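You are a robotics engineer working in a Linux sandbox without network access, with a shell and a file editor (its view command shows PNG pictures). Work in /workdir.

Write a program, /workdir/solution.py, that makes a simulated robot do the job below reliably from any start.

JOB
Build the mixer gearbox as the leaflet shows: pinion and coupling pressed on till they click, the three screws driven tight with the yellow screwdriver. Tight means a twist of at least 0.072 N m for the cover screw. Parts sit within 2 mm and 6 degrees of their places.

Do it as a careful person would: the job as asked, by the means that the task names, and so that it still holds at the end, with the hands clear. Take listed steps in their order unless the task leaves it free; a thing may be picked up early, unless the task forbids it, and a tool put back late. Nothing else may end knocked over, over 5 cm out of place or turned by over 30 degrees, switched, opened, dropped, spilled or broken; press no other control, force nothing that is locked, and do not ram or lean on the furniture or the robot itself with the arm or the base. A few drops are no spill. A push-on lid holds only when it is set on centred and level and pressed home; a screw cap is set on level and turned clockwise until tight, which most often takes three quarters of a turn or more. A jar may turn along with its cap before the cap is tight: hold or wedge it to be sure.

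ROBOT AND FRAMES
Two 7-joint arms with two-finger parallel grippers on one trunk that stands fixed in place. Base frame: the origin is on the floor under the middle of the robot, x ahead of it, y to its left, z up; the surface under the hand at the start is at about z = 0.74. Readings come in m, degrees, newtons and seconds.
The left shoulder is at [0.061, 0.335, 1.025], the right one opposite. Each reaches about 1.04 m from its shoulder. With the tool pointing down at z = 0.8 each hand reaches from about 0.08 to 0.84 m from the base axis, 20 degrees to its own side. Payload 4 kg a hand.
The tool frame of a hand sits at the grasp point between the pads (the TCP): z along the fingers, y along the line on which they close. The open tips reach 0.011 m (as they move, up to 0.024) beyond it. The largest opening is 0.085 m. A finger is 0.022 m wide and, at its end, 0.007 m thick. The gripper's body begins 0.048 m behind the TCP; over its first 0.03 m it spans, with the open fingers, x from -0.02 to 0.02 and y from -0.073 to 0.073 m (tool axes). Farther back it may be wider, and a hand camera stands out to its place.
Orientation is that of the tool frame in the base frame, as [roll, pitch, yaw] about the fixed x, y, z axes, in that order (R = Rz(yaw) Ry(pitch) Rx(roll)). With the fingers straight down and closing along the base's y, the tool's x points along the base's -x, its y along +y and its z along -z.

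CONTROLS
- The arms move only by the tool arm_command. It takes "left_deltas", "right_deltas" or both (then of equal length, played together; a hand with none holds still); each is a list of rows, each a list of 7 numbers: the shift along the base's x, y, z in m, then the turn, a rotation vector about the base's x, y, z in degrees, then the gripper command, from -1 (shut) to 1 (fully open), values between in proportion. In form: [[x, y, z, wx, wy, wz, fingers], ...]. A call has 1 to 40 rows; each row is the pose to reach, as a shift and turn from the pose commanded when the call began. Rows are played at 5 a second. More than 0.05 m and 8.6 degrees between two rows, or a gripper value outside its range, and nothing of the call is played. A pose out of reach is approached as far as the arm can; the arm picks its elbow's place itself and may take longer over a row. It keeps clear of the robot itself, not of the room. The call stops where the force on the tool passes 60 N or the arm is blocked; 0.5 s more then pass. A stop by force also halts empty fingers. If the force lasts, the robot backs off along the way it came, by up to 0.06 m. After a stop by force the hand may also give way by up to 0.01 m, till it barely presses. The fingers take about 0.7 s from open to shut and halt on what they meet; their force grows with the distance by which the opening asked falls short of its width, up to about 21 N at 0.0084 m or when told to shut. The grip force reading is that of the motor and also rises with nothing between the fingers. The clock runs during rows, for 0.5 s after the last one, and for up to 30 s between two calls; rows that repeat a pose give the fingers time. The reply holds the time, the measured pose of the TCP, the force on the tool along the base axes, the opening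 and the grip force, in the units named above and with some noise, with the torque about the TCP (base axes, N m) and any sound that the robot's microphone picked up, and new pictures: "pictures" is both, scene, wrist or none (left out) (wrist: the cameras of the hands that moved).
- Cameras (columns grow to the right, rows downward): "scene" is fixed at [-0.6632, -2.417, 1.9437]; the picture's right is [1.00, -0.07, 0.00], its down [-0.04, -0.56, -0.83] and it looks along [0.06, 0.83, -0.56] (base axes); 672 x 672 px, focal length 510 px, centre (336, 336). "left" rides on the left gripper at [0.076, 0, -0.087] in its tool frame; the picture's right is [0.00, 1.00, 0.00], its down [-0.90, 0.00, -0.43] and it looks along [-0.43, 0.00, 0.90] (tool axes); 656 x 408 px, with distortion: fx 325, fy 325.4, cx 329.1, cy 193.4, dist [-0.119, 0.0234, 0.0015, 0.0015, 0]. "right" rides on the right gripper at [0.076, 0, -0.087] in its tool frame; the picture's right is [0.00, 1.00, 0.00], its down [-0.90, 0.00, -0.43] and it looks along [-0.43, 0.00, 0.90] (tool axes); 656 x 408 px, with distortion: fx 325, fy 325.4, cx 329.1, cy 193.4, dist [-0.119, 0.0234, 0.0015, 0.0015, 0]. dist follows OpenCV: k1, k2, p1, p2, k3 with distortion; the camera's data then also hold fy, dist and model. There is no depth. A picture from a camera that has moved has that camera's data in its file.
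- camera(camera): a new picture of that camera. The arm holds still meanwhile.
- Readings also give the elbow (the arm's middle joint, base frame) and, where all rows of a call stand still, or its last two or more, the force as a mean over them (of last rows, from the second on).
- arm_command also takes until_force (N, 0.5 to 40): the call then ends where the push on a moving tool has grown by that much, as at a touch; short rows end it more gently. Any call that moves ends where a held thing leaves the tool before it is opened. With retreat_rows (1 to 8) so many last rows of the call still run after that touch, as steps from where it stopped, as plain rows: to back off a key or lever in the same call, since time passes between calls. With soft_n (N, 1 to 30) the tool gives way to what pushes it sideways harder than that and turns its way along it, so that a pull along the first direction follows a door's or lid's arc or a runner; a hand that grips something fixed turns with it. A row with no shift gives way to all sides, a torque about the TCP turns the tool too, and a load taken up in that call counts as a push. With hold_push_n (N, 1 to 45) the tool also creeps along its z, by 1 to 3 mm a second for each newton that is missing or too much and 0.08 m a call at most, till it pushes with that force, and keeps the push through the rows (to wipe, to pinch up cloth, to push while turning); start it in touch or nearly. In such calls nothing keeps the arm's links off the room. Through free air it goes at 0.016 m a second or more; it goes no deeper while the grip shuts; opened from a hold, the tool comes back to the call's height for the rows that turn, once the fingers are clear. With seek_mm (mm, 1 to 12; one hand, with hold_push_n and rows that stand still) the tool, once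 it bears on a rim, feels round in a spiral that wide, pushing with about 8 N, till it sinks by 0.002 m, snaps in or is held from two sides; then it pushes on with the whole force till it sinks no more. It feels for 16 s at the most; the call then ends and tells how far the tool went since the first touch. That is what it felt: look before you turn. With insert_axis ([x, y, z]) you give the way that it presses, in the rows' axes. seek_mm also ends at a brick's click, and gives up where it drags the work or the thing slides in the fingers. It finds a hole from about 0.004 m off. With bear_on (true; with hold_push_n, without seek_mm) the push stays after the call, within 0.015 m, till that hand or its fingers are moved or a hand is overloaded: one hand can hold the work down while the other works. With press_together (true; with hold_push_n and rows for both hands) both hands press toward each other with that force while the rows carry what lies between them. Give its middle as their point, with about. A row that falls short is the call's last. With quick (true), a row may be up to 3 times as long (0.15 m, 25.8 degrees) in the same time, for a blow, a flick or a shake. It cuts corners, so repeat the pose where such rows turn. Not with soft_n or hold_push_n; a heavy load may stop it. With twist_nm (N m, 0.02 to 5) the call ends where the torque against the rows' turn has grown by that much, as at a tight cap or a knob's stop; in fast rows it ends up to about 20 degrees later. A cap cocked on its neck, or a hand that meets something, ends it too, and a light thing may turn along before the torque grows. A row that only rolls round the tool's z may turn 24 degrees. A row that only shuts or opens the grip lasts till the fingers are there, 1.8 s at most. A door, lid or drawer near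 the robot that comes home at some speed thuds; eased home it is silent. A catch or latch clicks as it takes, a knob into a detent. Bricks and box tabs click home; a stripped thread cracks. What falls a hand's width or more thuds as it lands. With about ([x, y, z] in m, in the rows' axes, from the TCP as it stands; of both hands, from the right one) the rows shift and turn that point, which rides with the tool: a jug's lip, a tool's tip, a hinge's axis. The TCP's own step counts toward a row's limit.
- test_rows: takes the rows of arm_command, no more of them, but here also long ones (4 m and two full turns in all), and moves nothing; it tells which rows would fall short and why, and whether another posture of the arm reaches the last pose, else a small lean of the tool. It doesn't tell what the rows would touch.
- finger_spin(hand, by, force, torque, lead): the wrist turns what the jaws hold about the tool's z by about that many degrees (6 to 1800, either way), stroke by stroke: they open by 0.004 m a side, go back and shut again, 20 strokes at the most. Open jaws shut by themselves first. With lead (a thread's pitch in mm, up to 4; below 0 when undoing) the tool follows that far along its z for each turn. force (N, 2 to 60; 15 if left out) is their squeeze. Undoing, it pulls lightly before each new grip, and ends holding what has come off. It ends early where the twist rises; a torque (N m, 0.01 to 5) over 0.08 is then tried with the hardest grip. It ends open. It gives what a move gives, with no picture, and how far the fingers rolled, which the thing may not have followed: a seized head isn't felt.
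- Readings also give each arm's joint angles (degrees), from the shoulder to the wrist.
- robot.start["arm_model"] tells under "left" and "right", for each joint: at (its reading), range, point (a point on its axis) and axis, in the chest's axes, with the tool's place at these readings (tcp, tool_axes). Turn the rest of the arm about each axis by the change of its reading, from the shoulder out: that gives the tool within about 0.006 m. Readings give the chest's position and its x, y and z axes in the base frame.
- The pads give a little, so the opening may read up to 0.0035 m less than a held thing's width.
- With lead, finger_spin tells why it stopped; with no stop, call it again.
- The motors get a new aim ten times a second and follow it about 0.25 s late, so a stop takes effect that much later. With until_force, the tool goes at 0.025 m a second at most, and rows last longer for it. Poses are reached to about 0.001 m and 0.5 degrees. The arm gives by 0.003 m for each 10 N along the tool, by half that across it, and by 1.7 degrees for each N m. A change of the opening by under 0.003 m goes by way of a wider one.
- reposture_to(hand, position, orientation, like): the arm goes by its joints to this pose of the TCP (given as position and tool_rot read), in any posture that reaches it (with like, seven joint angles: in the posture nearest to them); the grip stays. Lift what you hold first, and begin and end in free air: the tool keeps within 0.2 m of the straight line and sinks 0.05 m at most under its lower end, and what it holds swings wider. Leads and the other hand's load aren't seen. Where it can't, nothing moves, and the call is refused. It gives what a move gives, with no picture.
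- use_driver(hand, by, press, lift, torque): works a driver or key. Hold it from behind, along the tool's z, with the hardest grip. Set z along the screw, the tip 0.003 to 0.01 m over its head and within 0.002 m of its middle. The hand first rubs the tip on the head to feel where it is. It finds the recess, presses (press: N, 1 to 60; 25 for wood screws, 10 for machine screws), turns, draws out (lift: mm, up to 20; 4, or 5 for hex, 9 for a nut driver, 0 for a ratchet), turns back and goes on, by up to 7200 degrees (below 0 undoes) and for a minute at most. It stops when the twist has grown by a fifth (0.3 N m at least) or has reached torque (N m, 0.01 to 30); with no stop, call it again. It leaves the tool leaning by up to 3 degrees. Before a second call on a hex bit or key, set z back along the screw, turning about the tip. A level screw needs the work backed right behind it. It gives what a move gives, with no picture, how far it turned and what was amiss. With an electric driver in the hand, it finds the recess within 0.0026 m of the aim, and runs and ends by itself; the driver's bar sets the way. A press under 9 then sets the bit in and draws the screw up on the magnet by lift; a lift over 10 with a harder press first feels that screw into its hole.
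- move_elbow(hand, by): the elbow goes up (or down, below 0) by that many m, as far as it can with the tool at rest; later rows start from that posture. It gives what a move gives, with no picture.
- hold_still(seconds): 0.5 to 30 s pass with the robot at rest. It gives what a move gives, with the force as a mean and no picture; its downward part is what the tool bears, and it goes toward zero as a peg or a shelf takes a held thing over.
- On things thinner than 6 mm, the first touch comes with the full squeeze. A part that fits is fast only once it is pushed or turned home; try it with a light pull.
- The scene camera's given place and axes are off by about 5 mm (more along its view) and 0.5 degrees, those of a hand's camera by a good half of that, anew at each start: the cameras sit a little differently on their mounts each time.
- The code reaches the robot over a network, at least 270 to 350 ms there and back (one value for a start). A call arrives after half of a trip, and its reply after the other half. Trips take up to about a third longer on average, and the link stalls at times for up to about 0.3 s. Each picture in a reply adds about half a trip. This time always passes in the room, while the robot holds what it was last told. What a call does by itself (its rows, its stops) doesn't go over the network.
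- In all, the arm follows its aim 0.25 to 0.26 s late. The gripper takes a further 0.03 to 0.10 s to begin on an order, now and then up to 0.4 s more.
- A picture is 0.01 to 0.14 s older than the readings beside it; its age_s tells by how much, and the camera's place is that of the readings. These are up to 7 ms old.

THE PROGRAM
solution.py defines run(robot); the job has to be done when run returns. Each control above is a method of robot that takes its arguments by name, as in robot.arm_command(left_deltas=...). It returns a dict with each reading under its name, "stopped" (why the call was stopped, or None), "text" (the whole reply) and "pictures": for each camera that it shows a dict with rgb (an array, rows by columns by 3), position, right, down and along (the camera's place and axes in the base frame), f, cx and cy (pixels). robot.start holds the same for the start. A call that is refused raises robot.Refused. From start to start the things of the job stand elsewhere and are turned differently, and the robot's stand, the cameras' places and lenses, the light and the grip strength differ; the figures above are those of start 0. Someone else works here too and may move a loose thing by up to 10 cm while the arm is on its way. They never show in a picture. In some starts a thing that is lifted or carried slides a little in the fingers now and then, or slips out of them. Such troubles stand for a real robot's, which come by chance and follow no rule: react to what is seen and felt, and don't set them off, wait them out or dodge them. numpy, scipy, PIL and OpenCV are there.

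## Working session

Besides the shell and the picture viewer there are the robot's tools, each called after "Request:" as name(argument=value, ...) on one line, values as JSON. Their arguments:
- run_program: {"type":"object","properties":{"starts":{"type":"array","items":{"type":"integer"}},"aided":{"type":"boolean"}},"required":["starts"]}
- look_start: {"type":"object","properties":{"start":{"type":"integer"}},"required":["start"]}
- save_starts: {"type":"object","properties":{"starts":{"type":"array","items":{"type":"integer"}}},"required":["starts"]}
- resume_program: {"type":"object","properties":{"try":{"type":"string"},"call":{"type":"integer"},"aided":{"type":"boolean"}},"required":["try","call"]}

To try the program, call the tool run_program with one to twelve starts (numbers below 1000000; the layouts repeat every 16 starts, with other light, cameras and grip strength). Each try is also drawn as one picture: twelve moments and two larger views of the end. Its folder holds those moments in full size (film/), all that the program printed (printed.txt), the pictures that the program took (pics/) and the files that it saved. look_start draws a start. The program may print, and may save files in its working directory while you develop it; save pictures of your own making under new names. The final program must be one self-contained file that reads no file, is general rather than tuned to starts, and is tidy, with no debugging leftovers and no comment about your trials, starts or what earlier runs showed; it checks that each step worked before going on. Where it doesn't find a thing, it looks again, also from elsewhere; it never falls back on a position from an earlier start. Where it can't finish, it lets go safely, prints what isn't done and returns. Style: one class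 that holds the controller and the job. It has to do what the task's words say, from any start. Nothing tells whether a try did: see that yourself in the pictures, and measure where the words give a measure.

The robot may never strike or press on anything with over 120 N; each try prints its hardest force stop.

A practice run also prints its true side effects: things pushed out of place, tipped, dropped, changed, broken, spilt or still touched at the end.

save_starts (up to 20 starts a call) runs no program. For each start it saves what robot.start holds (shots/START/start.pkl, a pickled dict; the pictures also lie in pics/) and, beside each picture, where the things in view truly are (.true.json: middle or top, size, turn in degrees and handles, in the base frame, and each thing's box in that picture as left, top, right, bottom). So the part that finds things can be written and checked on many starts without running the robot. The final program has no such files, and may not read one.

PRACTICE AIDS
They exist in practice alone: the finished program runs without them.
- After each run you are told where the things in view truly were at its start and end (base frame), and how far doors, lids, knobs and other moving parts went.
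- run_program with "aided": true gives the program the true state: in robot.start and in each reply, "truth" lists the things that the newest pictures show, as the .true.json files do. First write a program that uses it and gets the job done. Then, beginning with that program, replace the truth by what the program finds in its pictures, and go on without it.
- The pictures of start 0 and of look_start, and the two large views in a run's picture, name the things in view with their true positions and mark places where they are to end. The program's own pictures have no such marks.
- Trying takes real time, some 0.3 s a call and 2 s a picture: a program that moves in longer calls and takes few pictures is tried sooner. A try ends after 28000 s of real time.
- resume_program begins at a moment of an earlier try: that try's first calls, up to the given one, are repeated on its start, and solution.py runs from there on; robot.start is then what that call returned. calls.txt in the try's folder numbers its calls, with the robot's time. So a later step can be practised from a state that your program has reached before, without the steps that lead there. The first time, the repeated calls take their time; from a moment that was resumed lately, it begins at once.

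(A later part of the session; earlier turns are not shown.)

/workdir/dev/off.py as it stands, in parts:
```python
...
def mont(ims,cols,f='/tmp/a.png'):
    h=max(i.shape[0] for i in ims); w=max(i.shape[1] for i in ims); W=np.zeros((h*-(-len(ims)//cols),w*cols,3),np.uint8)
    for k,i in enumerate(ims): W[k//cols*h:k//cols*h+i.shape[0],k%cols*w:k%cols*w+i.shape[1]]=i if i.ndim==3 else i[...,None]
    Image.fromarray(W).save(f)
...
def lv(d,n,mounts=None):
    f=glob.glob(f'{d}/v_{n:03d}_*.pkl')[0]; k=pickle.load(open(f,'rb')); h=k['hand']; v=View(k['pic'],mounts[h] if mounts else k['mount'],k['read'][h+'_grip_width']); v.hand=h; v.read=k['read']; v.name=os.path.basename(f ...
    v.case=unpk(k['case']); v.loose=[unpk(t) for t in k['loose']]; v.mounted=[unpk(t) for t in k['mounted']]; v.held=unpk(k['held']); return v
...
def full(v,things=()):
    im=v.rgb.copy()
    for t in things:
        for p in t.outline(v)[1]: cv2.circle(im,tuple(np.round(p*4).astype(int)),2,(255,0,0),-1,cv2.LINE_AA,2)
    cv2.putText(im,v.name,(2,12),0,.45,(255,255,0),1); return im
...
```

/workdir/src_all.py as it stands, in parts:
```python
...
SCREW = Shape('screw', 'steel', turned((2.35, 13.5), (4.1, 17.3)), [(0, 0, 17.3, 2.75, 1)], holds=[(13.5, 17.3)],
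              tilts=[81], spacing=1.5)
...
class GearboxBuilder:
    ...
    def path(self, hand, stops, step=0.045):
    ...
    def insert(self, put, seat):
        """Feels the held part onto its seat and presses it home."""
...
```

```bash
cd /workdir; grep -v "^     #" runs/022_start13/log.txt | cut -c1-210 | head -90
```

```text
case [ 590.  -100.8  753.9] err [-0.  -0.8 -0.1] tilt 0/0 26
stock cov(29,-245)33 scr(-130,-266)t86 15 blu(-34,197)14 whi(-179,194)16 bla(-99,335)18 bea(-184,20)20 pin(126,89)9 lon(-35,326)9 sho(53,326)7 cou(-182,-104)15 scr(-87,-293)7 scr(96,64)6 scr(106,-78)6 scr(1,-33
   seen v17 cover m0.76 e28.9 err [-0.  -0.8 -0.6] tilt 0/0
   grasp r277/0 w 39.2/39.0 open 53 held [-0.   0.  27.9] plan [-0.   0.  28.4] q [-2 40  0 73  0 67 98]
   insert r246/0 foot-goal [-0.3 -1.3 -0.3]
   inspect v19 err [-0.   0.2 -0.9] tilt 0/0 | case err [-0.   0.2 -0.1] tilt 0/0
MOUNTED cover t145 rt246 #49
   seen v20 screw m0.56 e5.4 err [-0.3 -1.4 -0.5] tilt 0/0
   grasp r207/0 w 9.4/8.2 open 22 held [-0.3 -0.  35.6] plan [ 0.  -0.  35.7] q [  4  26  19  98 -10  57  38]
   insert r169/0 foot-goal [-0.4 -0.1 -1. ]
   inspect v22 err [-0.   0.2 -0.5] tilt 0/0 | case err [-0.   0.2 -0.1] tilt 0/0
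MOUNTED screw t192 rt288 #74
   seen v23 screw m0.53 e5.1 err [-0.1 -1.5 -0.5] tilt 0/0
   grasp r174/5 w 9.2/8.2 open 22 held [-1.9  0.  35.7] plan [-1.3  0.  36.6] q [ 32  56  21  41 -18  80   2]
   insert r183/4 foot-goal [-0.8  0.1 -1.2]
   inspect v25 err [-0.1 -0.3 -0.5] tilt 0/0 | case err [-0.   0.2 -0.1] tilt 0/0
MOUNTED screw t233 rt326 #94
   seen v26 screw m0.52 e5.0 err [-0.1 -1.2 -0.5] tilt 0/0
   grasp r186/0 w 8.7/8.2 open 22 held [-0.9  0.  37.3] plan [ 0.   0.  35.7] q [ 20  54  20  44 -16  83  14]
   insert r181/0 foot-goal [-0.6  0.4 -0.1]
   inspect v28 err [-0.1 -0.3 -0.5] tilt 0/0 | case err [-0.   0.2 -0.1] tilt 0/0
MOUNTED screw t272 rt362 #114
   seen v29 screwdriver m0.40 e13.9 err [-0.2 -1.7 -3.4] tilt 86/0
   grasp r85/55(0, True) w 33.0/33.0 open 47 held [ 74.3  -0.  141.7] plan [ 75.   -0.  142.3] q [  34   43   -1   97 -137  -82   32]
   gauged [ 75.4  -0.9 141.6]
   S v31 tip [ 0.2 -1.  -0.1] rz 856.2 held [ 75.8  -2.4 141.2] hd -50 ln -31.4 sw 31 F [-0.1, 0.3, 4.7] T 0.0   scr [ 0.  -0.2] 77.0 0.86 0
   S v32 tip [ 0.2 -1.  -0.2] rz 856.1 held [ 76.2  -4.4 140.8] hd -50 ln -31.9 sw 27 F [0.1, -0.3, 5.6] T -0.05   scr [ 0.  -0.2] -14.0 0.859 0
   S v33 tip [ 0.2 -1.1  0. ] rz 855.9 held [ 76.5  -4.8 140.5] hd -50 ln -31.4 sw 27 F [1.1, 0.0, 4.3] T 0.01   scr [ 0.  -0.2] -104.0 0.859 0
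   S v34 tip [-0.1 -1.1  0.2] rz 855.8 held [ 76.4  -5.2 140.4] hd -50 ln -32.0 sw 25 F [0.9, 0.6, 4.9] T -0.04   scr [ 0.  -0.2] 165.0 0.859 0
   S v35 tip [ 0.3 -1.  -0.2] rz 855.7 held [ 77.7  -5.4 139.9] hd -50 ln -31.9 sw 22 F [-0.6, -1.3, 4.1] T 0.02   scr [ 0.  -0.2] 80.0 0.859 0
   S v36 tip [ 0.2 -1.  -0.2] rz 855.5 held [ 78.2  -6.6 139.5] hd -50 ln -32.4 sw 20 F [-0.2, -0.4, 5.4] T 0.03   scr [ 0.  -0.2] -16.0 0.859 0
   S v37 tip [ 0.2 -0.7 -0.1] rz 855.3 held [ 78.4  -7.8 139.1] hd -50 ln -32.4 sw 34 F [-0.3, -1.3, 3.6] T -0.01   scr [ 0.  -0.2] -107.0 0.858 0
   S v38 tip [ 0.2 -1.1 -0.1] rz 855.2 held [ 78.9  -9.5 138.6] hd -50 ln -33.0 sw 32 F [0.2, -0.6, 5.5] T 0.01   scr [ 0.  -0.2] 163.0 0.858 0
   S v39 tip [ 0.1 -1.1 -0.3] rz 855.0 held [ 79.5 -10.2 138.1] hd -50 ln -32.8 sw 28 F [0.4, -1.5, 3.9] T 0.0   scr [ 0.  -0.2] 75.0 0.858 0
   S v40 tip [ 0.1 -1.1 -0. ] rz 854.8 held [ 79.6 -10.  137.8] hd -50 ln -33.5 sw 26 F [-0.4, -1.5, 6.2] T -0.01   scr [ 0.  -0.2] -18.0 0.858 0
   S v41 tip [-0.2 -1.  -0.1] rz 854.6 held [ 80.4  -9.3 137.6] hd -50 ln -32.9 sw 24 F [0.7, -1.8, 5.5] T -0.03   scr [ 0.  -0.2] -107.0 0.858 0
   S v42 tip [ 0. -1. -0.] rz 854.5 held [ 80.3  -8.7 137.4] hd -50 ln -34.0 sw 21 F [0.2, -1.2, 4.9] T -0.01   scr [ 0.  -0.2] 159.0 0.857 0
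   S v43 tip [-0.6  2.   1.5] rz 854.3 held [ 83.3  -7.2 137.5] hd -50 ln -33.4 sw 20 F [-0.6, -0.5, 6.2] T 0.02 MISS  scr [ 0.  -0.2] 65.0 0.857 0
   S v44 tip [ 0.3 -1.1 -0.9] rz 854.3 held [ 83.6  -6.1 136.3] hd -50 ln -34.6 sw 19 F [0.4, -0.7, 4.1] T -0.01   scr [ 0.  -0.2] -20.0 0.857 0
   S v45 tip [ 0.  -1.1 -0.6] rz 853.8 held [ 84.2  -4.9 135.6] hd -50 ln -34.8 sw 19 F [-0.6, -0.6, 6.0] T 0.0   scr [ 0.  -0.2] -112.0 0.857 0
   S v46 tip [-0.2 -0.7 -0.2] rz 853.5 held [ 84.3  -5.3 135.4] hd -50 ln -35.1 sw 20 F [-0.2, -0.1, 4.1] T 0.01   scr [ 0.  -0.2] 159.0 0.857 0
   S v47 tip [ 0.3 -0.8 -0.2] rz 853.3 held [ 85.1  -5.2 134.9] hd -50 ln -35.5 sw 21 F [-0.2, -0.7, 6.3] T -0.03   scr [ 0.  -0.2] 69.0 0.856 0
   S v48 tip [-0.1 -1.2 -0.2] rz 853.1 held [ 85.5  -3.9 134.6] hd -50 ln -35.4 sw 22 F [-0.3, -1.2, 6.3] T 0.0   scr [ 0.  -0.2] -22.0 0.856 0
   S v49 tip [ 0.4 -1.1 -0.2] rz 852.9 held [ 86.4  -4.  133.9] hd -50 ln -35.9 sw 21 F [-1.0, -1.2, 5.8] T -0.01   scr [ 0.  -0.2] -112.0 0.856 0
   S v50 tip [ 0.3 -0.7 -0.4] rz 852.7 held [ 87.8  -4.  133.3] hd -50 ln -36.0 sw 20 F [-0.2, -2.2, 5.4] T 0.0   scr [ 0.  -0.2] 157.0 0.856 0
   S v51 tip [ 0.4 -1.  -0.6] rz 852.4 held [ 89.4  -3.8 132.3] hd -50 ln -36.8 sw 20 F [-0.6, -0.7, 5.0] T -0.04   scr [ 0.  -0.2] 70.0 0.856 0
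   S v52 tip [ 0.2 -1.1 -0.4] rz 852.0 held [ 90.1  -3.2 131.6] hd -50 ln -37.2 sw 22 F [-0.4, -1.9, 5.2] T 0.0   scr [ 0.  -0.2] -22.0 0.855 0
   S v53 tip [ 0.6 -0.8 -0.1] rz 851.7 held [ 91.   -3.1 131. ] hd -50 ln -37.9 sw 21 F [-0.3, -0.6, 6.4] T -0.01   scr [ 0.  -0.2] -113.0 0.855 0
   S v54 tip [ 0.3 -0.9 -0.3] rz 851.6 held [ 91.7  -2.7 130.4] hd -50 ln -38.1 sw 27 F [1.1, 0.2, 5.7] T 0.02   scr [ 0.  -0.2] 159.0 0.855 0
   S v55 tip [ 0.5  0.2 -0.5] rz 851.3 held [ 93.   -3.7 129.7] hd 11 ln -38.8 sw 53 F [0.6, -0.3, 0.0] T 0.09  stopped in row 7 (right hand): the torque grew by the amount scr [ 0.  -0.2] 131.0 0.855 0
   S v56 tip [ 0.7  0.4 -0.5] rz 851.0 held [ 94.8  -4.  128.7] hd 3 ln -39.4 sw 58 F [-0.2, -0.1, -0.1] T -0.04  stopped in row 8 (right hand): the torque grew by the amount scr [ 0.  -0.2] 124.0 0.855 0
   S v57 tip [ 0.9  0.2 -0.2] rz 850.7 held [ 95.4  -4.1 127.9] hd -4 ln -40.3 sw 65 F [0.4, -0.1, 0.2] T -0.02  stopped in row 9 (right hand): the torque grew by the amount scr [ 0.  -0.2] 117.0 0.855 0
   S v58 tip [ 0.4 -0.2  0.1] rz 850.5 held [ 95.4  -3.  127.8] hd -11 ln -40.4 sw 63 F [-0.1, -0.7, 1.0] T -0.05  stopped in row 10 (right hand): the torque grew by the amoun scr [ 0.  -0.2] 109.0 0.855 0
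   S v59 tip [ 1.  -0.3 -0. ] rz 850.4 held [ 96.3  -3.1 127.2] hd -19 ln -40.8 sw 56 F [0.8, 0.2, 1.0] T -0.05  stopped in row 11 (right hand): the torque grew by the amoun scr [ 0.  -0.2] 104.0 0.855 0
   S v60 tip [ 0.6 -0.3  0.3] rz 850.3 held [ 96.4  -3.3 127.1] hd -24 ln -40.5 sw 56 F [0.5, -0.5, 1.3] T -0.01  stopped in row 12 (right hand): the torque grew by the amoun scr [ 0.  -0.2] 98.0 0.855 0
   S v61 tip [ 0.8 -0.5  0.1] rz 850.3 held [ 97.2  -2.6 126.6] hd -30 ln -40.6 sw 50 F [0.9, -0.7, 1.3] T -0.02  stopped in row 12 (right hand): the torque grew by the amoun scr [ 0.  -0.2] 89.0 0.855 0
   S v62 tip [ 1.1 -0.6 -0.2] rz 850.2 held [ 98.8  -2.8 125.7] hd -40 ln -41.1 sw 49 F [0.7, -0.5, 1.4] T -0.05  stopped in row 13 (right hand): the torque grew by the amoun scr [ 0.  -0.2] 80.0 0.855 0
   S v63 tip [0.2 0.8 0.3] rz 850.0 held [ 98.7  -2.8 125.4] hd 42 ln -41.9 sw 90 F [-0.4, -1.1, 1.2] T 0.06  stopped in row 3 (right hand): the torque grew by the amount scr [ 0.  -0.2] 73.0 0.855 0
   S v64 tip [0.5 1.  0.1] rz 850.0 held [ 99.5  -3.3 124.8] hd 34 ln -42.0 sw 86 F [-0.2, -0.2, 1.2] T 0.06  stopped in row 4 (right hand): the torque grew by the amount scr [ 0.  -0.2] 65.0 0.855 0
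   S v65 tip [0.4 0.5 0.1] rz 850.0 held [100.3  -4.  124.4] hd 27 ln -42.6 sw 87 F [-0.1, -0.6, 0.2] T -0.01  stopped in row 5 (right hand): the torque grew by the amount scr [ 0.  -0.2] 60.0 0.855 0
   S v66 tip [0.7 0.7 0. ] rz 849.9 held [100.6  -5.6 123.7] hd 21 ln -42.6 sw 83 F [0.7, -0.3, -0.4] T -0.01  stopped in row 6 (right hand): the torque grew by the amount scr [ 0.  -0.2] 55.0 0.855 0
   S v67 tip [0.9 0.4 0.3] rz 849.8 held [100.9  -7.6 123.4] hd 15 ln -43.0 sw 79 F [-0.6, 0.9, -0.2] T 0.01  stopped in row 6 (right hand): the torque grew by the amount scr [0.  0.8] 52.0 0.855 0
   S v68 tip [1.2 0.7 0.7] rz 849.8 held [ 99.1  -9.8 123.1] hd 12 ln -42.9 sw 74 F [1.3, 0.0, -0.2] T 0.05  stopped in row 7 (right hand): the torque grew by the amount scr [0.  0.8] 50.0 0.855 0
   S v69 tip [ 1.1  0.6 -0. ] rz 849.9 held [100.3 -11.6 122.1] hd 5 ln -42.9 sw 70 F [0.6, 0.2, 0.0] T 0.0  stopped in row 8 (right hand): the torque grew by the amount scr [0.  0.8] 50.0 0.855 0
   S v70 tip [1.  0.4 0.6] rz 849.8 held [ 99.4 -12.6 121.9] hd 0 ln -42.8 sw 64 F [0.7, -0.2, 0.8] T 0.0  stopped in row 8 (right hand): the torque grew by the amount scr [0.  0.8] 50.0 0.855 0
  !! drive #503 v70: a screw does not get tight
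a screw does not get tight
   gauged [100.1 -12.  120.3]
   S v72 tip [ 1.1  0.8 -0.9] rz 856.2 held [102.7 -11.6 118.5] hd 21 ln -43.8 sw 47 F [-0.4, -0.8, 0.3] T -0.01  stopped in row 6 (right hand): the torque grew by the amount scr [-0.9  0.3] 51.0 0.86 0
   S v73 tip [ 1.   1.4 -0.7] rz 855.7 held [104.5 -11.2 116.7] hd 23 ln -44.9 sw 55 F [0.1, -0.6, -0.3] T 0.02  stopped in row 6 (right hand): the torque grew by the amount scr [-0.9  0.3] 53.0 0.86 0
   S v74 tip [ 1.7 -1.2 -0.3] rz 855.3 held [105.4 -10.1 115.1] hd -50 ln -46.1 sw 38 F [-1.2, -0.6, 8.0] T -0.03   scr [-0.9  0.3] -14.0 0.86 0
   S v75 tip [-4.  -7.3 -6.9] rz 855.1 held [105.6 -15.3 114.7] hd -50 ln -45.7 sw 50 F [-0.5, -2.2, 10.0] T 0.02 MISS  scr [0.1 1.3] -20.0 0.86 0
   S v76 tip [-2.6 -7.  -5.9] rz 855.1 held [103.8 -18.1 114.7] hd -50 ln -45.8 sw 58 F [-1.6, -2.3, 9.2] T -0.04 MISS  scr [0.1 1.3] -20.0 0.86 0
   S v77 tip [-2.3 -7.5 -6. ] rz 855.1 held [103.2 -19.4 114.6] hd -50 ln -45.6 sw 53 F [-0.6, -3.0, 9.3] T 0.03 MISS  scr [0.1 1.3] -20.0 0.86 0
   S v78 tip [-2.9 -6.7 -6.6] rz 855.1 held [103.6 -21.4 114.4] hd -50 ln -45.6 sw 58 F [-1.7, -2.2, 9.0] T -0.06 MISS  scr [0.1 1.3] -20.0 0.86 0
   S v79 tip [-2.6 -6.9 -7. ] rz 855.1 held [103.6 -22.5 114.3] hd -50 ln -45.4 sw 53 F [-2.4, -2.4, 9.8] T -0.06 MISS  scr [0.1 1.3] -20.0 0.86 0
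   S v80 tip [-2.4 -7.9 -6.9] rz 855.1 held [102.8 -23.3 114.3] hd -50 ln -45.7 sw 58 F [-0.8, -1.8, 9.2] T -0.01 MISS  scr [1.1 1.3] -20.0 0.86 0
   S v81 tip [-3.1 -8.4 -7.1] rz 855.1 held [102.4 -24.7 114.1] hd -50 ln -45.6 sw 54 F [-0.4, -2.9, 8.8] T 0.0 MISS  scr [1.1 1.3] -20.0 0.86 0
   S v82 tip [-3.4 -4.8 -8.8] rz 855.1 held [103.9 -24.1 114. ] hd -50 ln -45.2 sw 53 F [-1.5, -2.4, 9.0] T -0.09 MISS  scr [1.1 1.3] -20.0 0.86 0
   S v83 tip [-2.5 -7.1 -9.4] rz 855.1 held [104.4 -23.5 114.1] hd -50 ln -45.9 sw 58 F [-2.7, -2.7, 10.4] T 0.01 MISS  scr [1.1 1.3] -20.0 0.86 0
   S v84 tip [ -1.7  -6.6 -10.6] rz 855.1 held [105.6 -23.1 114. ] hd -50 ln -45.8 sw 53 F [-2.1, -3.6, 10.4] T 0.0 MISS  scr [0.1 1.3] -20.0 0.86 0
   S v85 tip [ -1.9  -7.1 -11.2] rz 855.1 held [105.5 -23.2 114. ] hd -50 ln -46.3 sw 59 F [-0.9, -3.3, 9.2] T 0.02 MISS  scr [0.1 1.3] -20.0 0.86 0
   S v86 tip [ 3.1 -4.1 -9.8] rz 855.1 held [102.6 -17.6 114.7] hd -50 ln -46.5 sw 55 F [-1.1, -2.8, 9.1] T -0.02 MISS  scr [0.1 1.3] -20.0 0.86 0
   S v87 tip [ -1.1 -10.6 -10.3] rz 855.1 held [103.1 -20.  114.4] hd -50 ln -45.2 sw 53 F [-0.6, -2.9, 10.2] T 0.03 MISS  scr [0.1 1.3] -20.0 0.86 0
   S v88 tip [ -0.8  -8.  -10.3] rz 855.1 held [102.2 -20.3 114.5] hd -50 ln -45.6 sw 57 F [-0.8, -3.3, 9.1] T 0.02 MISS  scr [0.1 1.3] -20.0 0.86 0
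   S v89 tip [ -1.   -7.4 -11. ] rz 855.1 held [102.9 -20.1 114.4] hd -50 ln -45.1 sw 53 F [-0.3, -1.3, 9.3] T 0.03 MISS  scr [0.1 1.3] -21.0 0.86 0
   S v90 tip [ -1.5  -3.5 -11.5] rz 855.1 held [103.  -20.6 114.4] hd -50 ln -45.2 sw 58 F [-1.3, -1.9, 9.7] T -0.04 MISS  scr [0.1 1.3] -21.0 0.86 0
   S v91 tip [ -0.5  -2.6 -12.9] rz 855.1 held [104.9 -20.  114.2] hd -50 ln -46.0 sw 54 F [-0.7, -1.7, 9.3] T 0.01 MISS  scr [0.1 1.3] -21.0 0.86 0
   S v92 tip [ -0.1  -5.4 -13.6] rz 855.1 held [104.9 -20.8 114.1] hd -50 ln -46.1 sw 55 F [-1.4, -2.0, 10.1] T -0.02 MISS  scr [0.1 2.3] -21.0 0.86 0
   S v93 tip [  0.2  -2.3 -14.2] rz 855.1 held [105.5 -18.1 114.3] hd -50 ln -46.0 sw 55 F [0.7, -2.1, 11.1] T 0.01 MISS  scr [0.1 2.3] -21.0 0.86 0
```

```bash
cd /workdir && grep -n "heard" runs/022_start13/log.txt | cut -c1-330 | head; grep -B1 -A1 "S v55\|S v56\|S v66\|S v67\|S v68" runs/022_start13/log.txt | grep "^     #" | cut -c1-420 | head -8; tail -22 runs/022_start13/log.txt | grep -v "^     #" | cut -c1-250; python - <<'EOF'
import sys; sys.path.insert(0,'/workdir/dev')
from off import *
d='runs/022_start13'
print(lv(d,55).read['truth'][:0])
vs=[lv(d,i) for i in (31,40,55,70)]
mont([full(v,[v.held]) for v in vs],2)
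EOF
```

```text
     #375 t770 arm_command r {'hold_push_n': 6, 'twist_nm': 0.1} [ 582.2  -29.5 1010.3] F [0.6, -0.3, 0.0] T [-0.04, 0.11, 0.09] w31.4 q [ -21   46  -80  100 -109  -43  -41] stopped in row 7 (right hand): the torque grew by the amount asked; the commanded pose is now the me []
     #381 t779 arm_command r {'hold_push_n': 6} [ 583.8  -33.8 1011.2] F [-0.5, -1.0, 5.2] T [-0.05, -0.01, -0.02] w31.4 q [ -23   73 -106   83 -115  -69   15]  []
     #382 t781 arm_command r {'hold_push_n': 6, 'twist_nm': 0.1} [ 581.6  -26.8 1010.1] F [-0.2, -0.1, -0.1] T [-0.09, 0.03, -0.04] w31.4 q [-18  49 -85 102 -96 -54 -59] stopped in row 8 (right hand): the torque grew by the amount asked; the commanded pose is now the me []
     #389 t792 arm_command r {'hold_push_n': 6} [ 584.2  -34.6 1010.8] F [1.1, 1.1, 5.3] T [0.09, -0.1, -0.01] w31.4 q [ -22   78 -112   84 -110  -73   13]  []
     #461 t914 arm_command r {'hold_push_n': 6, 'twist_nm': 0.1} [ 581.   -29.8 1009.1] F [0.7, -0.3, -0.4] T [0.03, 0.15, -0.01] w31.9 q [ -25   67 -102  102  -93  -60  -35] stopped in row 6 (right hand): the torque grew by the amount asked; the commanded pose is now the me []
     #468 t924 arm_command r {'hold_push_n': 6} [ 582.1  -33.8 1010. ] F [0.2, -1.2, 4.9] T [0.06, -0.02, 0.03] w31.9 q [ -23   79 -112   86 -109  -71   12]  []
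     #469 t926 arm_command r {'hold_push_n': 6, 'twist_nm': 0.1} [ 579.1  -28.4 1009.1] F [-0.6, 0.9, -0.2] T [0.08, 0.14, 0.01] w32.6 q [-24  63 -99 104 -90 -58 -45] stopped in row 6 (right hand): the torque grew by the amount asked; the commanded pose is now the me []
     #480 t943 arm_command r {'hold_push_n': 6} [ 580.1  -33.8 1009.8] F [-0.4, -0.4, 5.2] T [0.06, 0.0, -0.01] w32.6 q [ -24   79 -112   87 -110  -70   13]  []
   S v91 tip [ -0.5  -2.6 -12.9] rz 855.1 held [104.9 -20.  114.2] hd -50 ln -46.0 sw 54 F [-0.7, -1.7, 9.3] T 0.01 MISS  scr [0.1 1.3] -21.0 0.86 0
   S v92 tip [ -0.1  -5.4 -13.6] rz 855.1 held [104.9 -20.8 114.1] hd -50 ln -46.1 sw 55 F [-1.4, -2.0, 10.1] T -0.02 MISS  scr [0.1 2.3] -21.0 0.86 0
   S v93 tip [  0.2  -2.3 -14.2] rz 855.1 held [105.5 -18.1 114.3] hd -50 ln -46.0 sw 55 F [0.7, -2.1, 11.1] T 0.01 MISS  scr [0.1 2.3] -21.0 0.86 0
  !! stroke #727 v94: the screwdriver has shifted in the fingers
the screwdriver has shifted in the fingers
  !! gauge_bit #732 v95: the screwdriver has shifted in the fingers
the screwdriver has shifted in the fingers
   set down r86/40(0, True) [ 459.5 -467.   758.9]
END t1453 rt2243
[]
```

View /tmp/a.png

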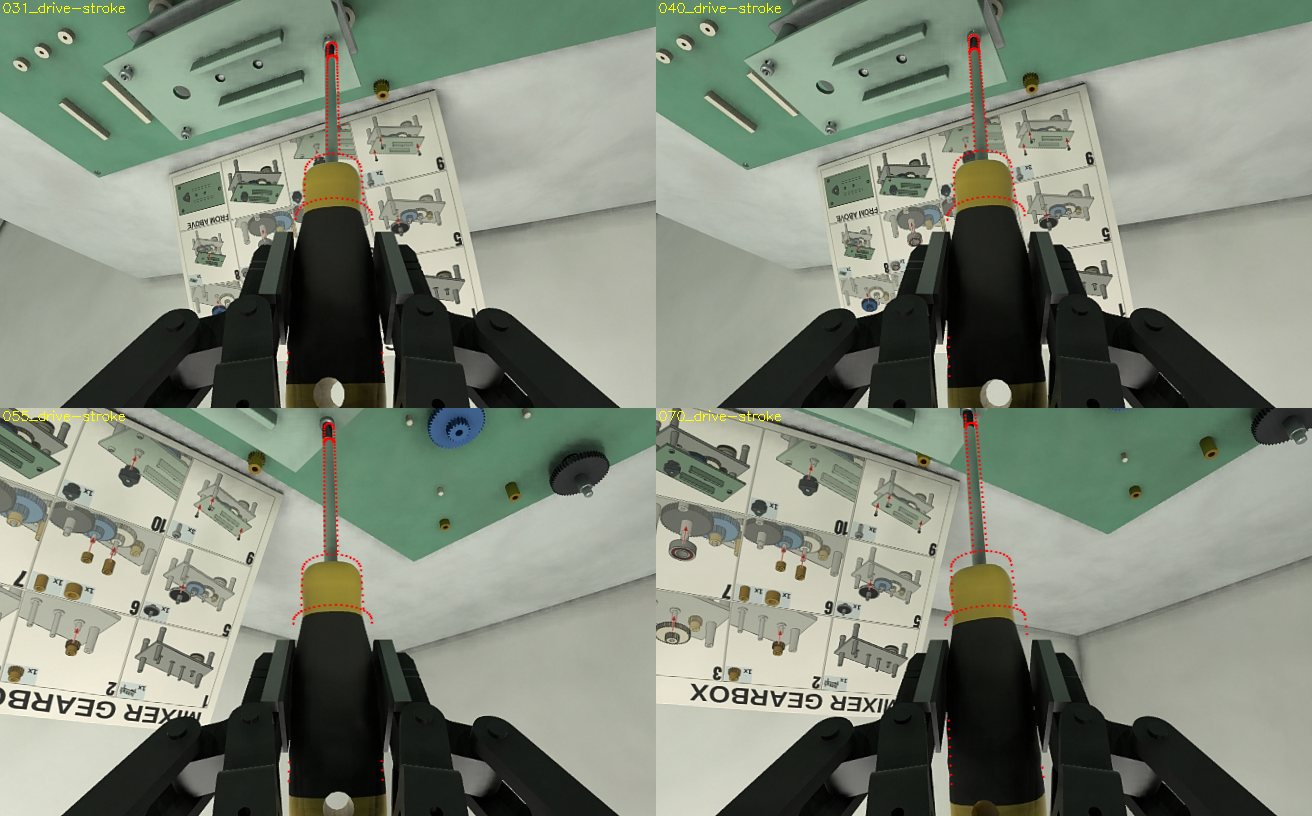

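```bash
cd /workdir && for s in 14 7; do echo "== $s"; grep -v "^     #" runs/022_start$s/log.txt | grep -v "inspect\|^  File\|^    raise\|^    s\.\|^    try" | cut -c1-330 | sed 's/ plan \[.*//' | tail -n +2 | awk -v s=$s '{ if (s==14 || NR<2 || NR>8) print }' ; done
```

```text
== 14
stock cov(34,-230)32 scr(-130,-266)t86 15 blu(107,20)16 whi(93,252)14 bla(-182,175)16 bea(-121,-122)20 pin(-24,254)10 lon(-80,145)12 sho(-62,324)11 cou(-184,76)14 scr(-72,35)7 scr(-170,-25)6 scr(-185,-127)6
   seen v17 cover m0.72 e26.3 err [-0.5  0.4  0.3] tilt 0/0
   grasp r260/20 w 38.8/39.0 open 53 held [-11.5   0.   29. ]
   insert r241/20 foot-goal [ 1.5 -0.8  0.2]
MOUNTED cover t154 rt283 #48
  !! relocate #52 v20: the screw is not where it was seen
   seen v21 screw m0.59 e5.8 err [-0.4 -0.1 -0.5] tilt 0/0
   grasp l218/0 w 9.0/8.2 open 22 held [ 0.1  0.  35.7]
   insert l202/0 foot-goal [-0.4 -1.  -2.1]
MOUNTED screw t218 rt337 #76
   seen v24 screw m0.40 e3.5 err [-1.   0.3 -0.5] tilt 0/0
   grasp r154/5 w 9.0/8.2 open 22 held [-0.2  0.  36. ]
   insert r178/4 foot-goal [-0.2 -0.7 -0.3]
MOUNTED screw t278 rt390 #103
stock scr(-130,-266)t86 15 blu(107,20)16 whi(93,252)14 bla(-182,175)16 bea(-121,-122)20 pin(-24,254)10 lon(-80,145)12 sho(-62,324)11 cou(-184,76)14 scr(-72,35)6
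  !! relocate #111 v35: the screw is not where it was seen
stock scr(-130,-266)t86 15 blu(107,20)16 whi(93,252)14 bla(-182,175)16 bea(-121,-122)20 pin(-24,254)10 lon(-80,145)12 sho(-62,324)11 cou(-184,76)14 scr(-72,34)6
  !! relocate #121 v44: the screw is not where it was seen
stock scr(-130,-266)t86 15 blu(107,20)16 whi(93,252)14 bla(-182,175)16 bea(-121,-122)20 pin(-24,254)10 lon(-80,145)12 sho(-62,324)11 cou(-184,76)14 scr(-72,35)6
  !! relocate #131 v53: the screw is not where it was seen
stock scr(-130,-266)t86 15 blu(107,20)16 whi(93,252)14 bla(-182,175)16 bea(-121,-122)20 pin(-24,254)10 lon(-80,145)12 sho(-62,324)11 cou(-184,76)14 scr(-72,35)6
  !! relocate #141 v62: the screw is not where it was seen
stock scr(-130,-266)t86 15 blu(107,20)16 whi(93,252)14 bla(-182,175)16 bea(-121,-122)20 pin(-24,254)10 lon(-80,145)12 sho(-62,324)11 cou(-184,76)14 scr(-72,34)6 scr(4,-186)t87 4 scr(7,-268)t87 3
  !! fetch #147 v70: there is no way to grip the screw
  !! fetch #149 v70: there is no way to grip the screw
  !! mount #151 v70: the screw is not mounted
Traceback (most recent call last):
<run_path>.Trouble: the screw is not mounted

END t475 rt597
== 7
stock cov(34,-230)35 scr(-130,-266)t86 15 blu(-206,161)t12 16 whi(-126,22)17 bla(113,170)18 bea(-182,-103)21 pin(-83,113)9 lon(100,-177)11 sho(-14,199)10 cou(107,-127)15 scr(-92,-259)8 scr(-50,-112)6 scr(-214,-65)6
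MOUNTED white gear t200 rt293 #75
   seen v23 blue gear m0.58 e16.7 err [-0.6  0.8  1. ] tilt 12/13
   grasp r118/5 w 46.0/47.6 open 62 held [ 6.4  0.  27.5]
   set down r132/-7 [466.4 110.8 754.3]
   seen v24 blue gear m0.53 e10.7 err [-0.8  0.1  0.5] tilt 0/0
  !! grasp #99 v24: the move was stopped: stopped in row 7 (right hand): the held thing left the tool; the commanded pose is now the measured one
stock cov(34,-230)35 scr(-130,-266)t86 15 bla(113,170)18 bea(-182,-103)21 lon(100,-177)11 sho(-14,199)10 cou(107,-127)15 scr(-92,-259)8 scr(-50,-112)6 scr(-214,-65)6 blu(-121,5)15
   seen v33 blue gear m0.50 e9.7 err [-0.2 -0.4  0.5] tilt 0/0
   grasp l209/0 w 46.6/47.6 open 62 held [-0.1 -0.  27.9]
   insert l294/0 foot-goal [-1.6 -0.8  1.1]
MOUNTED blue gear t334 rt405 #130
   seen v36 black gear m0.48 e9.7 err [-0.3  0.   0. ] tilt 0/0
   grasp l155/0 w 52.7/53.6 open 68 held [ 1.2 -0.  35.6]
   insert l117/0 foot-goal [-0.1 -0.1 -0.3]
MOUNTED black gear t385 rt456 #154
   seen v39 long bush m0.71 e8.0 err [-0.3  0.2  0.5] tilt 0/0
   grasp r157/5 w 12.1/12.2 open 26 held [-1.5  0.  28.9]
   insert r189/5 foot-goal [-0.2 -0.8  0.1]
MOUNTED long bush t445 rt517 #178
   seen v42 short bush m0.77 e8.4 err [-0.2  0.1  0. ] tilt 0/0
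   grasp l153/0 w 12.7/12.2 open 26 held [-2.4 -0.  26.7]
   insert l164/0 foot-goal [ 0.2 -0.5 -0.5]
MOUNTED short bush t500 rt568 #201
   seen v45 bearing m0.78 e15.7 err [-0.5  0.   0.3] tilt 0/0
   grasp l204/0 w 28.0/27.9 open 42 held [-0.5  0.  26.8]
   insert l157/0 foot-goal [-0.9  1.4 -0. ]
MOUNTED bearing t553 rt637 #220
   seen v48 cover m0.74 e27.8 err [-0.7  0.5 -0.2] tilt 0/0
   grasp r249/0 w 38.9/39.0 open 53 held [ 0.   0.  28.5]
   insert r230/0 foot-goal [ 1.3 -1.5  0.2]
MOUNTED cover t613 rt703 #242
   seen v51 screw m0.65 e6.4 err [-1.  -0.3 -0.1] tilt 0/0
   grasp l228/0 w 9.2/8.2 open 22 held [ 2.9  0.  37.8]
   insert l196/0 foot-goal [-0.7  0.1 -1. ]
MOUNTED screw t670 rt762 #267
   seen v54 screw m0.58 e5.5 err [-0.6  0.5 -0.1] tilt 0/0
   grasp l115/0 w 8.7/8.2 open 22 held [ 0.4 -0.  35.8]
   insert l108/0 foot-goal [ 0.5  1.  -0.2]
MOUNTED screw t711 rt798 #287
   seen v57 screw m0.52 e4.9 err [-0.7  0.5 -0.1] tilt 0/0
  !! grasp #294 v57: the screw is not in the fingers as it should be
stock scr(-130,-266)t86 15 cou(107,-127)15 scr(-202,-123)t78 7 scr(4,-193)t88 4
  !! fetch #300 v65: there is no way to grip the screw
  !! fetch #302 v65: there is no way to grip the screw
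stock scr(-130,-266)t86 15 cou(107,-127)15 scr(-202,-123)t78 6 scr(4,-193)t87 4
  !! fetch #308 v73: there is no way to grip the screw
  !! relocate #314 v74: the screw is not where it was seen
stock scr(-130,-266)t86 15 cou(107,-127)15 scr(-202,-123)t76 7 scr(7,-194)t87 4
  !! fetch #320 v82: there is no way to grip the screw
  !! mount #322 v82: the screw is not mounted
Traceback (most recent call last):
<run_path>.Trouble: the screw is not mounted

END t837 rt907
```

```bash
cd /workdir && grep "#29[0-9]" runs/022_start7/log.txt | cut -c1-300; sed -n '288,296p' runs/022_start7/calls.txt | cut -c1-250; python - <<'EOF'
import sys; sys.path.insert(0,'/workdir/dev')
from off import *
ims=[]
for d,n in (('runs/022_start14',20),('runs/022_start14',35),('runs/022_start7',57),('runs/022_start14',24)):
    v=lv(d,n); ims.append(full(v,[t for t in v.loose if t.shape is SCREW]))
mont(ims,2)
EOF
```

```text
  !! grasp #294 v57: the screw is not in the fingers as it should be
288 714.7 s arm_command
289 716.5 s arm_command
290 716.8 s camera
291 719.1 s arm_command
292 721.0 s arm_command
293 722.6 s arm_command
294 724.2 s arm_command
295 727.4 s arm_command
296 728.8 s arm_command
```

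View /tmp/a.png

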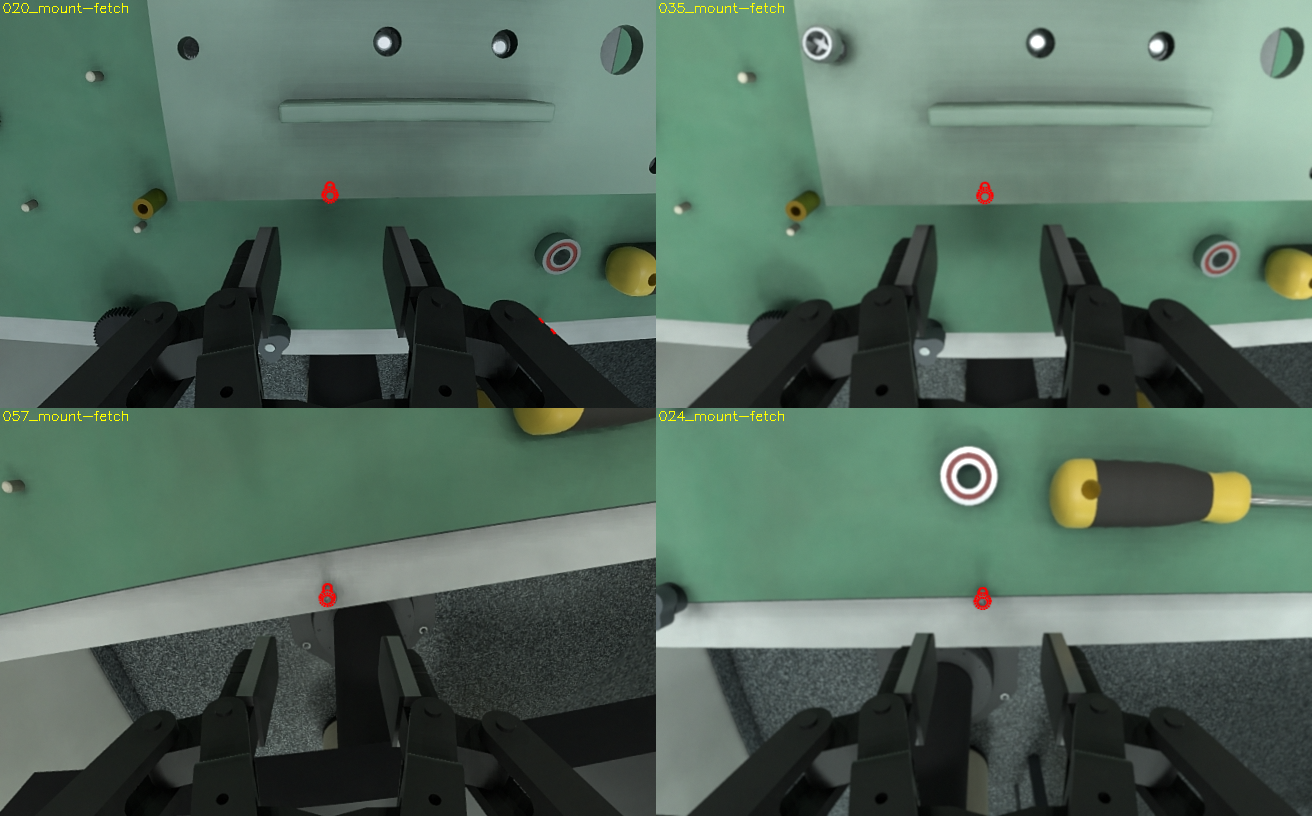

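```bash
cd /workdir && echo == 3; sed -n '/MOUNTED bearing/,$p' runs/022_start3/log.txt | sed "s/ plan \[.*//; s/'hold_push_n'/P/; s/arm_command//; s/ q \[[^]]*\]//; s/ T \[[^]]*\]//" | cut -c1-300; echo == 2;  sed -n '/MOUNTED cover/,$p' runs/022_start2/log.txt | sed "s/ plan \[.*//; s/'hold_push_n'/P/; s/arm_command//; s/ q \[[^]]*\]//; s/ T \[[^]]*\]//" | cut -c1-300
```

```text
== 3
MOUNTED bearing t462 rt538 #182
   seen v47 cover m0.74 e27.6 err [ 0.9 -1.  -0.5] tilt 0/0
     #190 t479  r {} [ 702.5 -346.5  913.4] F [-0.2, 0.6, 0.3] w0.0 stopped in row 7 (right hand): the held thing left the tool; the commanded pose is now the measured  []
  !! grasp #190 v47: the move was stopped: stopped in row 7 (right hand): the held thing left the tool; the commanded pose is now the measured one
stock scr(-129,-266)t86 14 cou(105,-23)14 scr(-179,35)6 scr(107,18)6 scr(-180,7)5 cov(66,-243)31
   seen v56 cover m0.73 e27.1 err [ 0.5 -0.7 -0.4] tilt 0/0
   grasp r244/0 w 39.0/39.0 open 53 held [-0.3 -0.  28.8]
     #211 t547  r {P: 6, 'seek_mm': 3} [ 640.  -101.4  874.8] F [-3.0, 1.1, 5.1] w39.0  ['the right tool went since the first touch: [0.0, -0.0013, -0.0006]']
   insert r248/0 foot-goal [-0.4 -0.9 -0.3]
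   inspect v58 err [ 0.6  0.4 -0.9] tilt 0/0 | case err [ 0.6 -0.6 -0.2] tilt 0/0
MOUNTED cover t558 rt640 #217
   seen v59 screw m0.53 e5.0 err [ 0.7 -1.2 -0.5] tilt 0/0
   grasp r205/0 w 8.6/8.2 open 22 held [ 1.2 -0.  33.6]
     #236 t594  r {P: 3, 'seek_mm': 3} [639.1 -27.3 875.1] F [-1.0, -0.6, 1.7] w8.6 stopped in row 5 (right hand): it sank and bears again, or is held from two sides; the commanded pos ['the right tool went since the first touch: [-0.0016, -0.0012, -0.0088]']
   insert r211/0 foot-goal [-0.9 -0.9 -0.3]
   inspect v61 err [ 0.6  0.4 -0.5] tilt 0/0 | case err [ 0.6  0.4 -0.2] tilt 0/0
MOUNTED screw t604 rt685 #242
   seen v62 screw m0.64 e6.1 err [ 0.5 -1.1 -0.5] tilt 0/0
   grasp r199/10 w 9.2/8.2 open 22 held [-10.9   0.   36.2]
     #257 t639  r {P: 3, 'seek_mm': 3} [ 677.5 -167.   878.8] F [1.0, 0.7, 1.1] w8.8 stopped in row 5 (right hand): it sank and bears again, or is held from two sides; the commanded pos ['the right tool went since the first touch: [-0.0003, -0.0001, -0.0001]']
   insert r204/9 foot-goal [-0.   0.4 -0.6]
   inspect v64 err [ 0.6 -0.1 -0.5] tilt 0/0 | case err [ 0.6  0.4 -0.2] tilt 0/0
MOUNTED screw t648 rt733 #263
   seen v65 screw m0.47 e4.3 err [ 0.4 -1.1 -0.5] tilt 0/0
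   grasp r168/0 w 9.0/8.2 open 22 held [ 1.2 -0.  36.5]
     #277 t680  r {P: 3, 'seek_mm': 3} [ 604.4 -169.7  876.9] F [2.3, 0.3, 1.2] w8.8 stopped in row 5 (right hand): it sank and bears again, or is held from two sides; the commanded pos ['the right tool went since the first touch: [-0.0002, -0.0001, -0.0002]']
   insert r183/0 foot-goal [-0.9  0.8 -1.4]
   inspect v67 err [ 0.6 -0.1 -0.5] tilt 0/0 | case err [ 0.6  0.4 -0.2] tilt 0/0
MOUNTED screw t689 rt775 #283
   seen v68 coupling m0.58 e8.4 err [ 2.5 -0.3  0.1] tilt 0/0
   grasp r148/10 w 25.9/25.4 open 39 held [-6.6  2.3 33.7]
     #298 t734  r {P: 25, 'seek_mm': 3} [ 641.5 -144.8  888.9] F [0.5, 1.0, 7.4] w25.9  ['the right tool went since the first touch: [-0.0007, -0.0005, -0.0042]']
     #309 t759  r {P: 25, 'seek_mm': 4} [ 642.2 -145.3  886.8] F [0.1, 0.0, 0.3] w25.9 stopped in row 5 (right hand): it sank and bears again, or is held from two sides; the commanded pos ['the right tool went since the first touch: [0.0006, -0.0005, -0.0029]', 'heard: snap']
   insert r151/9 foot-goal [ 0.8 -0.4  0.1]
   inspect v71 err [ 2.6  0.4 -0.4] tilt 0/0 | case err [ 0.6  0.4 -0.2] tilt 0/0
MOUNTED coupling t769 rt911 #315
END t769 rt911
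== 2
MOUNTED cover t582 rt700 #216
   seen v42 screw m0.60 e5.7 err [-0.2  0.2 -0.3] tilt 0/0
  !! grasp #225 v42: the screw is not in the fingers as it should be
   seen v43 screw m0.59 e5.7 err [-0.2  0.2 -0.3] tilt 0/0
   grasp l220/5 w 9.1/8.2 open 22 held [-1.8 -0.  36.4]
     #243 t653  l {P: 3, 'seek_mm': 3} [687.7  25.4 877.6] F [1.0, 0.4, 0.7] w9.0 stopped in row 5 (left hand): it sank and bears again, or is held from two sides; the commanded pose ['the left tool went since the first touch: [-0.0013, -0.0012, -0.01]']
   insert l186/4 foot-goal [-1.1 -0.8 -0.8]
   inspect v45 err [ 1.1  0.7 -0.3] tilt 0/0 | case err [1.1 0.7 0. ] tilt 0/0
MOUNTED screw t662 rt781 #249
   seen v46 screw m0.51 e4.5 err [ 0.9  0.5 -0.3] tilt 0/0
   grasp r200/20 w 9.3/8.2 open 22 held [-11.6  -0.   34.5]
     #269 t708  r {P: 3, 'seek_mm': 3} [ 724.  -119.4  877.8] F [-2.3, 0.3, 1.3] w9.1 stopped in row 5 (right hand): it sank and bears again, or is held from two sides; the commanded pos ['the right tool went since the first touch: [0.0, -0.0001, -0.0001]']
   insert r201/19 foot-goal [-0.   0.  -0.6]
   inspect v48 err [ 0.1  1.2 -0.3] tilt 0/0 | case err [0.1 1.7 0. ] tilt 0/0
MOUNTED screw t717 rt828 #275
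stock scr(-130,-266)t86 14 cou(-183,-189)13 scr(-161,-108)t79 5 scr(7,-267)t86 3
   seen v57 screw m0.48 e6.0 err [0.4 1.  0.4] tilt 80/80
   grasp r300/0 w 9.2/8.1 open 22 held [-21.7   0.   24.5]
     #295 t781  r {P: 3, 'seek_mm': 3} [ 659.2 -136.1  869.3] F [0.0, -0.9, 0.7] w9.2 stopped in row 5 (right hand): it sank and bears again, or is held from two sides; the commanded pos ['the right tool went since the first touch: [-0.0002, 0.0027, -0.0084]']
     #303 t797  r {P: 3, 'seek_mm': 4} [ 658.9 -135.7  869.8] F [1.2, 0.6, 1.3] w8.8 stopped in row 5 (right hand): it sank and bears again, or is held from two sides; the commanded pos ['the right tool went since the first touch: [-0.0004, 0.0032, -0.0083]']
     #308 t810  r {P: 3, 'seek_mm': 5} [ 659.2 -136.   869.5] F [0.3, 0.5, 0.4] w8.8 stopped in row 5 (right hand): it sank and bears again, or is held from two sides; the commanded pos ['the right tool went since the first touch: [-0.0011, 0.0033, -0.0086]']
  !! insert #310 v60: the screw does not go onto its seat
  !! fetch #312 v60: there is no way to grip the screw
     #315 t829  l {} [492.8 251.3 945.3] F [0.7, 0.8, 0.7] w85.4  ['heard: thud']
stock scr(-130,-266)t86 14 cou(-183,-189)13 scr(4,-194)t87 4 scr(-108,-63)t79 4 scr(7,-267)t86 4
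  !! fetch #318 v68: there is no way to grip the screw
     #322 t866 reposture_to r {} [ 520.1 -270.5 1029.6] F [-0.1, -0.7, 0.7] w85.3  []
   seen v69 screw m0.40 e5.2 err [ 0.2  0.4 -0.4] tilt 80/80
   grasp l40/0 w 9.0/8.2 open 22 held [-23.4   0.   25. ]
     #335 t907 reposture_to l {} [ 519.7  270.2 1029.4] F [-0.6, 0.0, 0.5] w9.0  []
     #341 t921  l {P: 3, 'seek_mm': 3} [ 637.  -126.2  869.4] F [0.9, -1.0, 0.1] w9.0 stopped in row 5 (left hand): it sank and bears again, or is held from two sides; the commanded pose ['the left tool went since the first touch: [0.0001, 0.0001, -0.0001]']
   insert l238/80 foot-goal [ 0.6 -0.3  0.3]
   inspect v71 err [ 0.1  1.2 -0.3] tilt 0/0 | case err [0.1 1.7 0. ] tilt 0/0
MOUNTED screw t932 rt1049 #347
   seen v72 coupling m0.65 e9.9 err [-1.5  1.4  0.3] tilt 0/0
   grasp r157/0 w 25.9/25.4 open 39 held [ 0.2  2.3 33.4]
     #363 t974  r {P: 25, 'seek_mm': 3} [689.9 -94.5 885.8] F [-0.8, 0.1, 0.2] w25.9 stopped in row 5 (right hand): it sank and bears again, or is held from two sides; the commanded pos ['the right tool went since the first touch: [0.0, -0.0018, -0.0089]', 'heard: snap']
   insert r158/0 foot-goal [ 0.2 -1.2 -0.1]
   inspect v74 err [-1.9  2.7 -0.2] tilt 0/1 | case err [0.1 1.7 0. ] tilt 0/0
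MOUNTED coupling t983 rt1101 #369
END t983 rt1101
```

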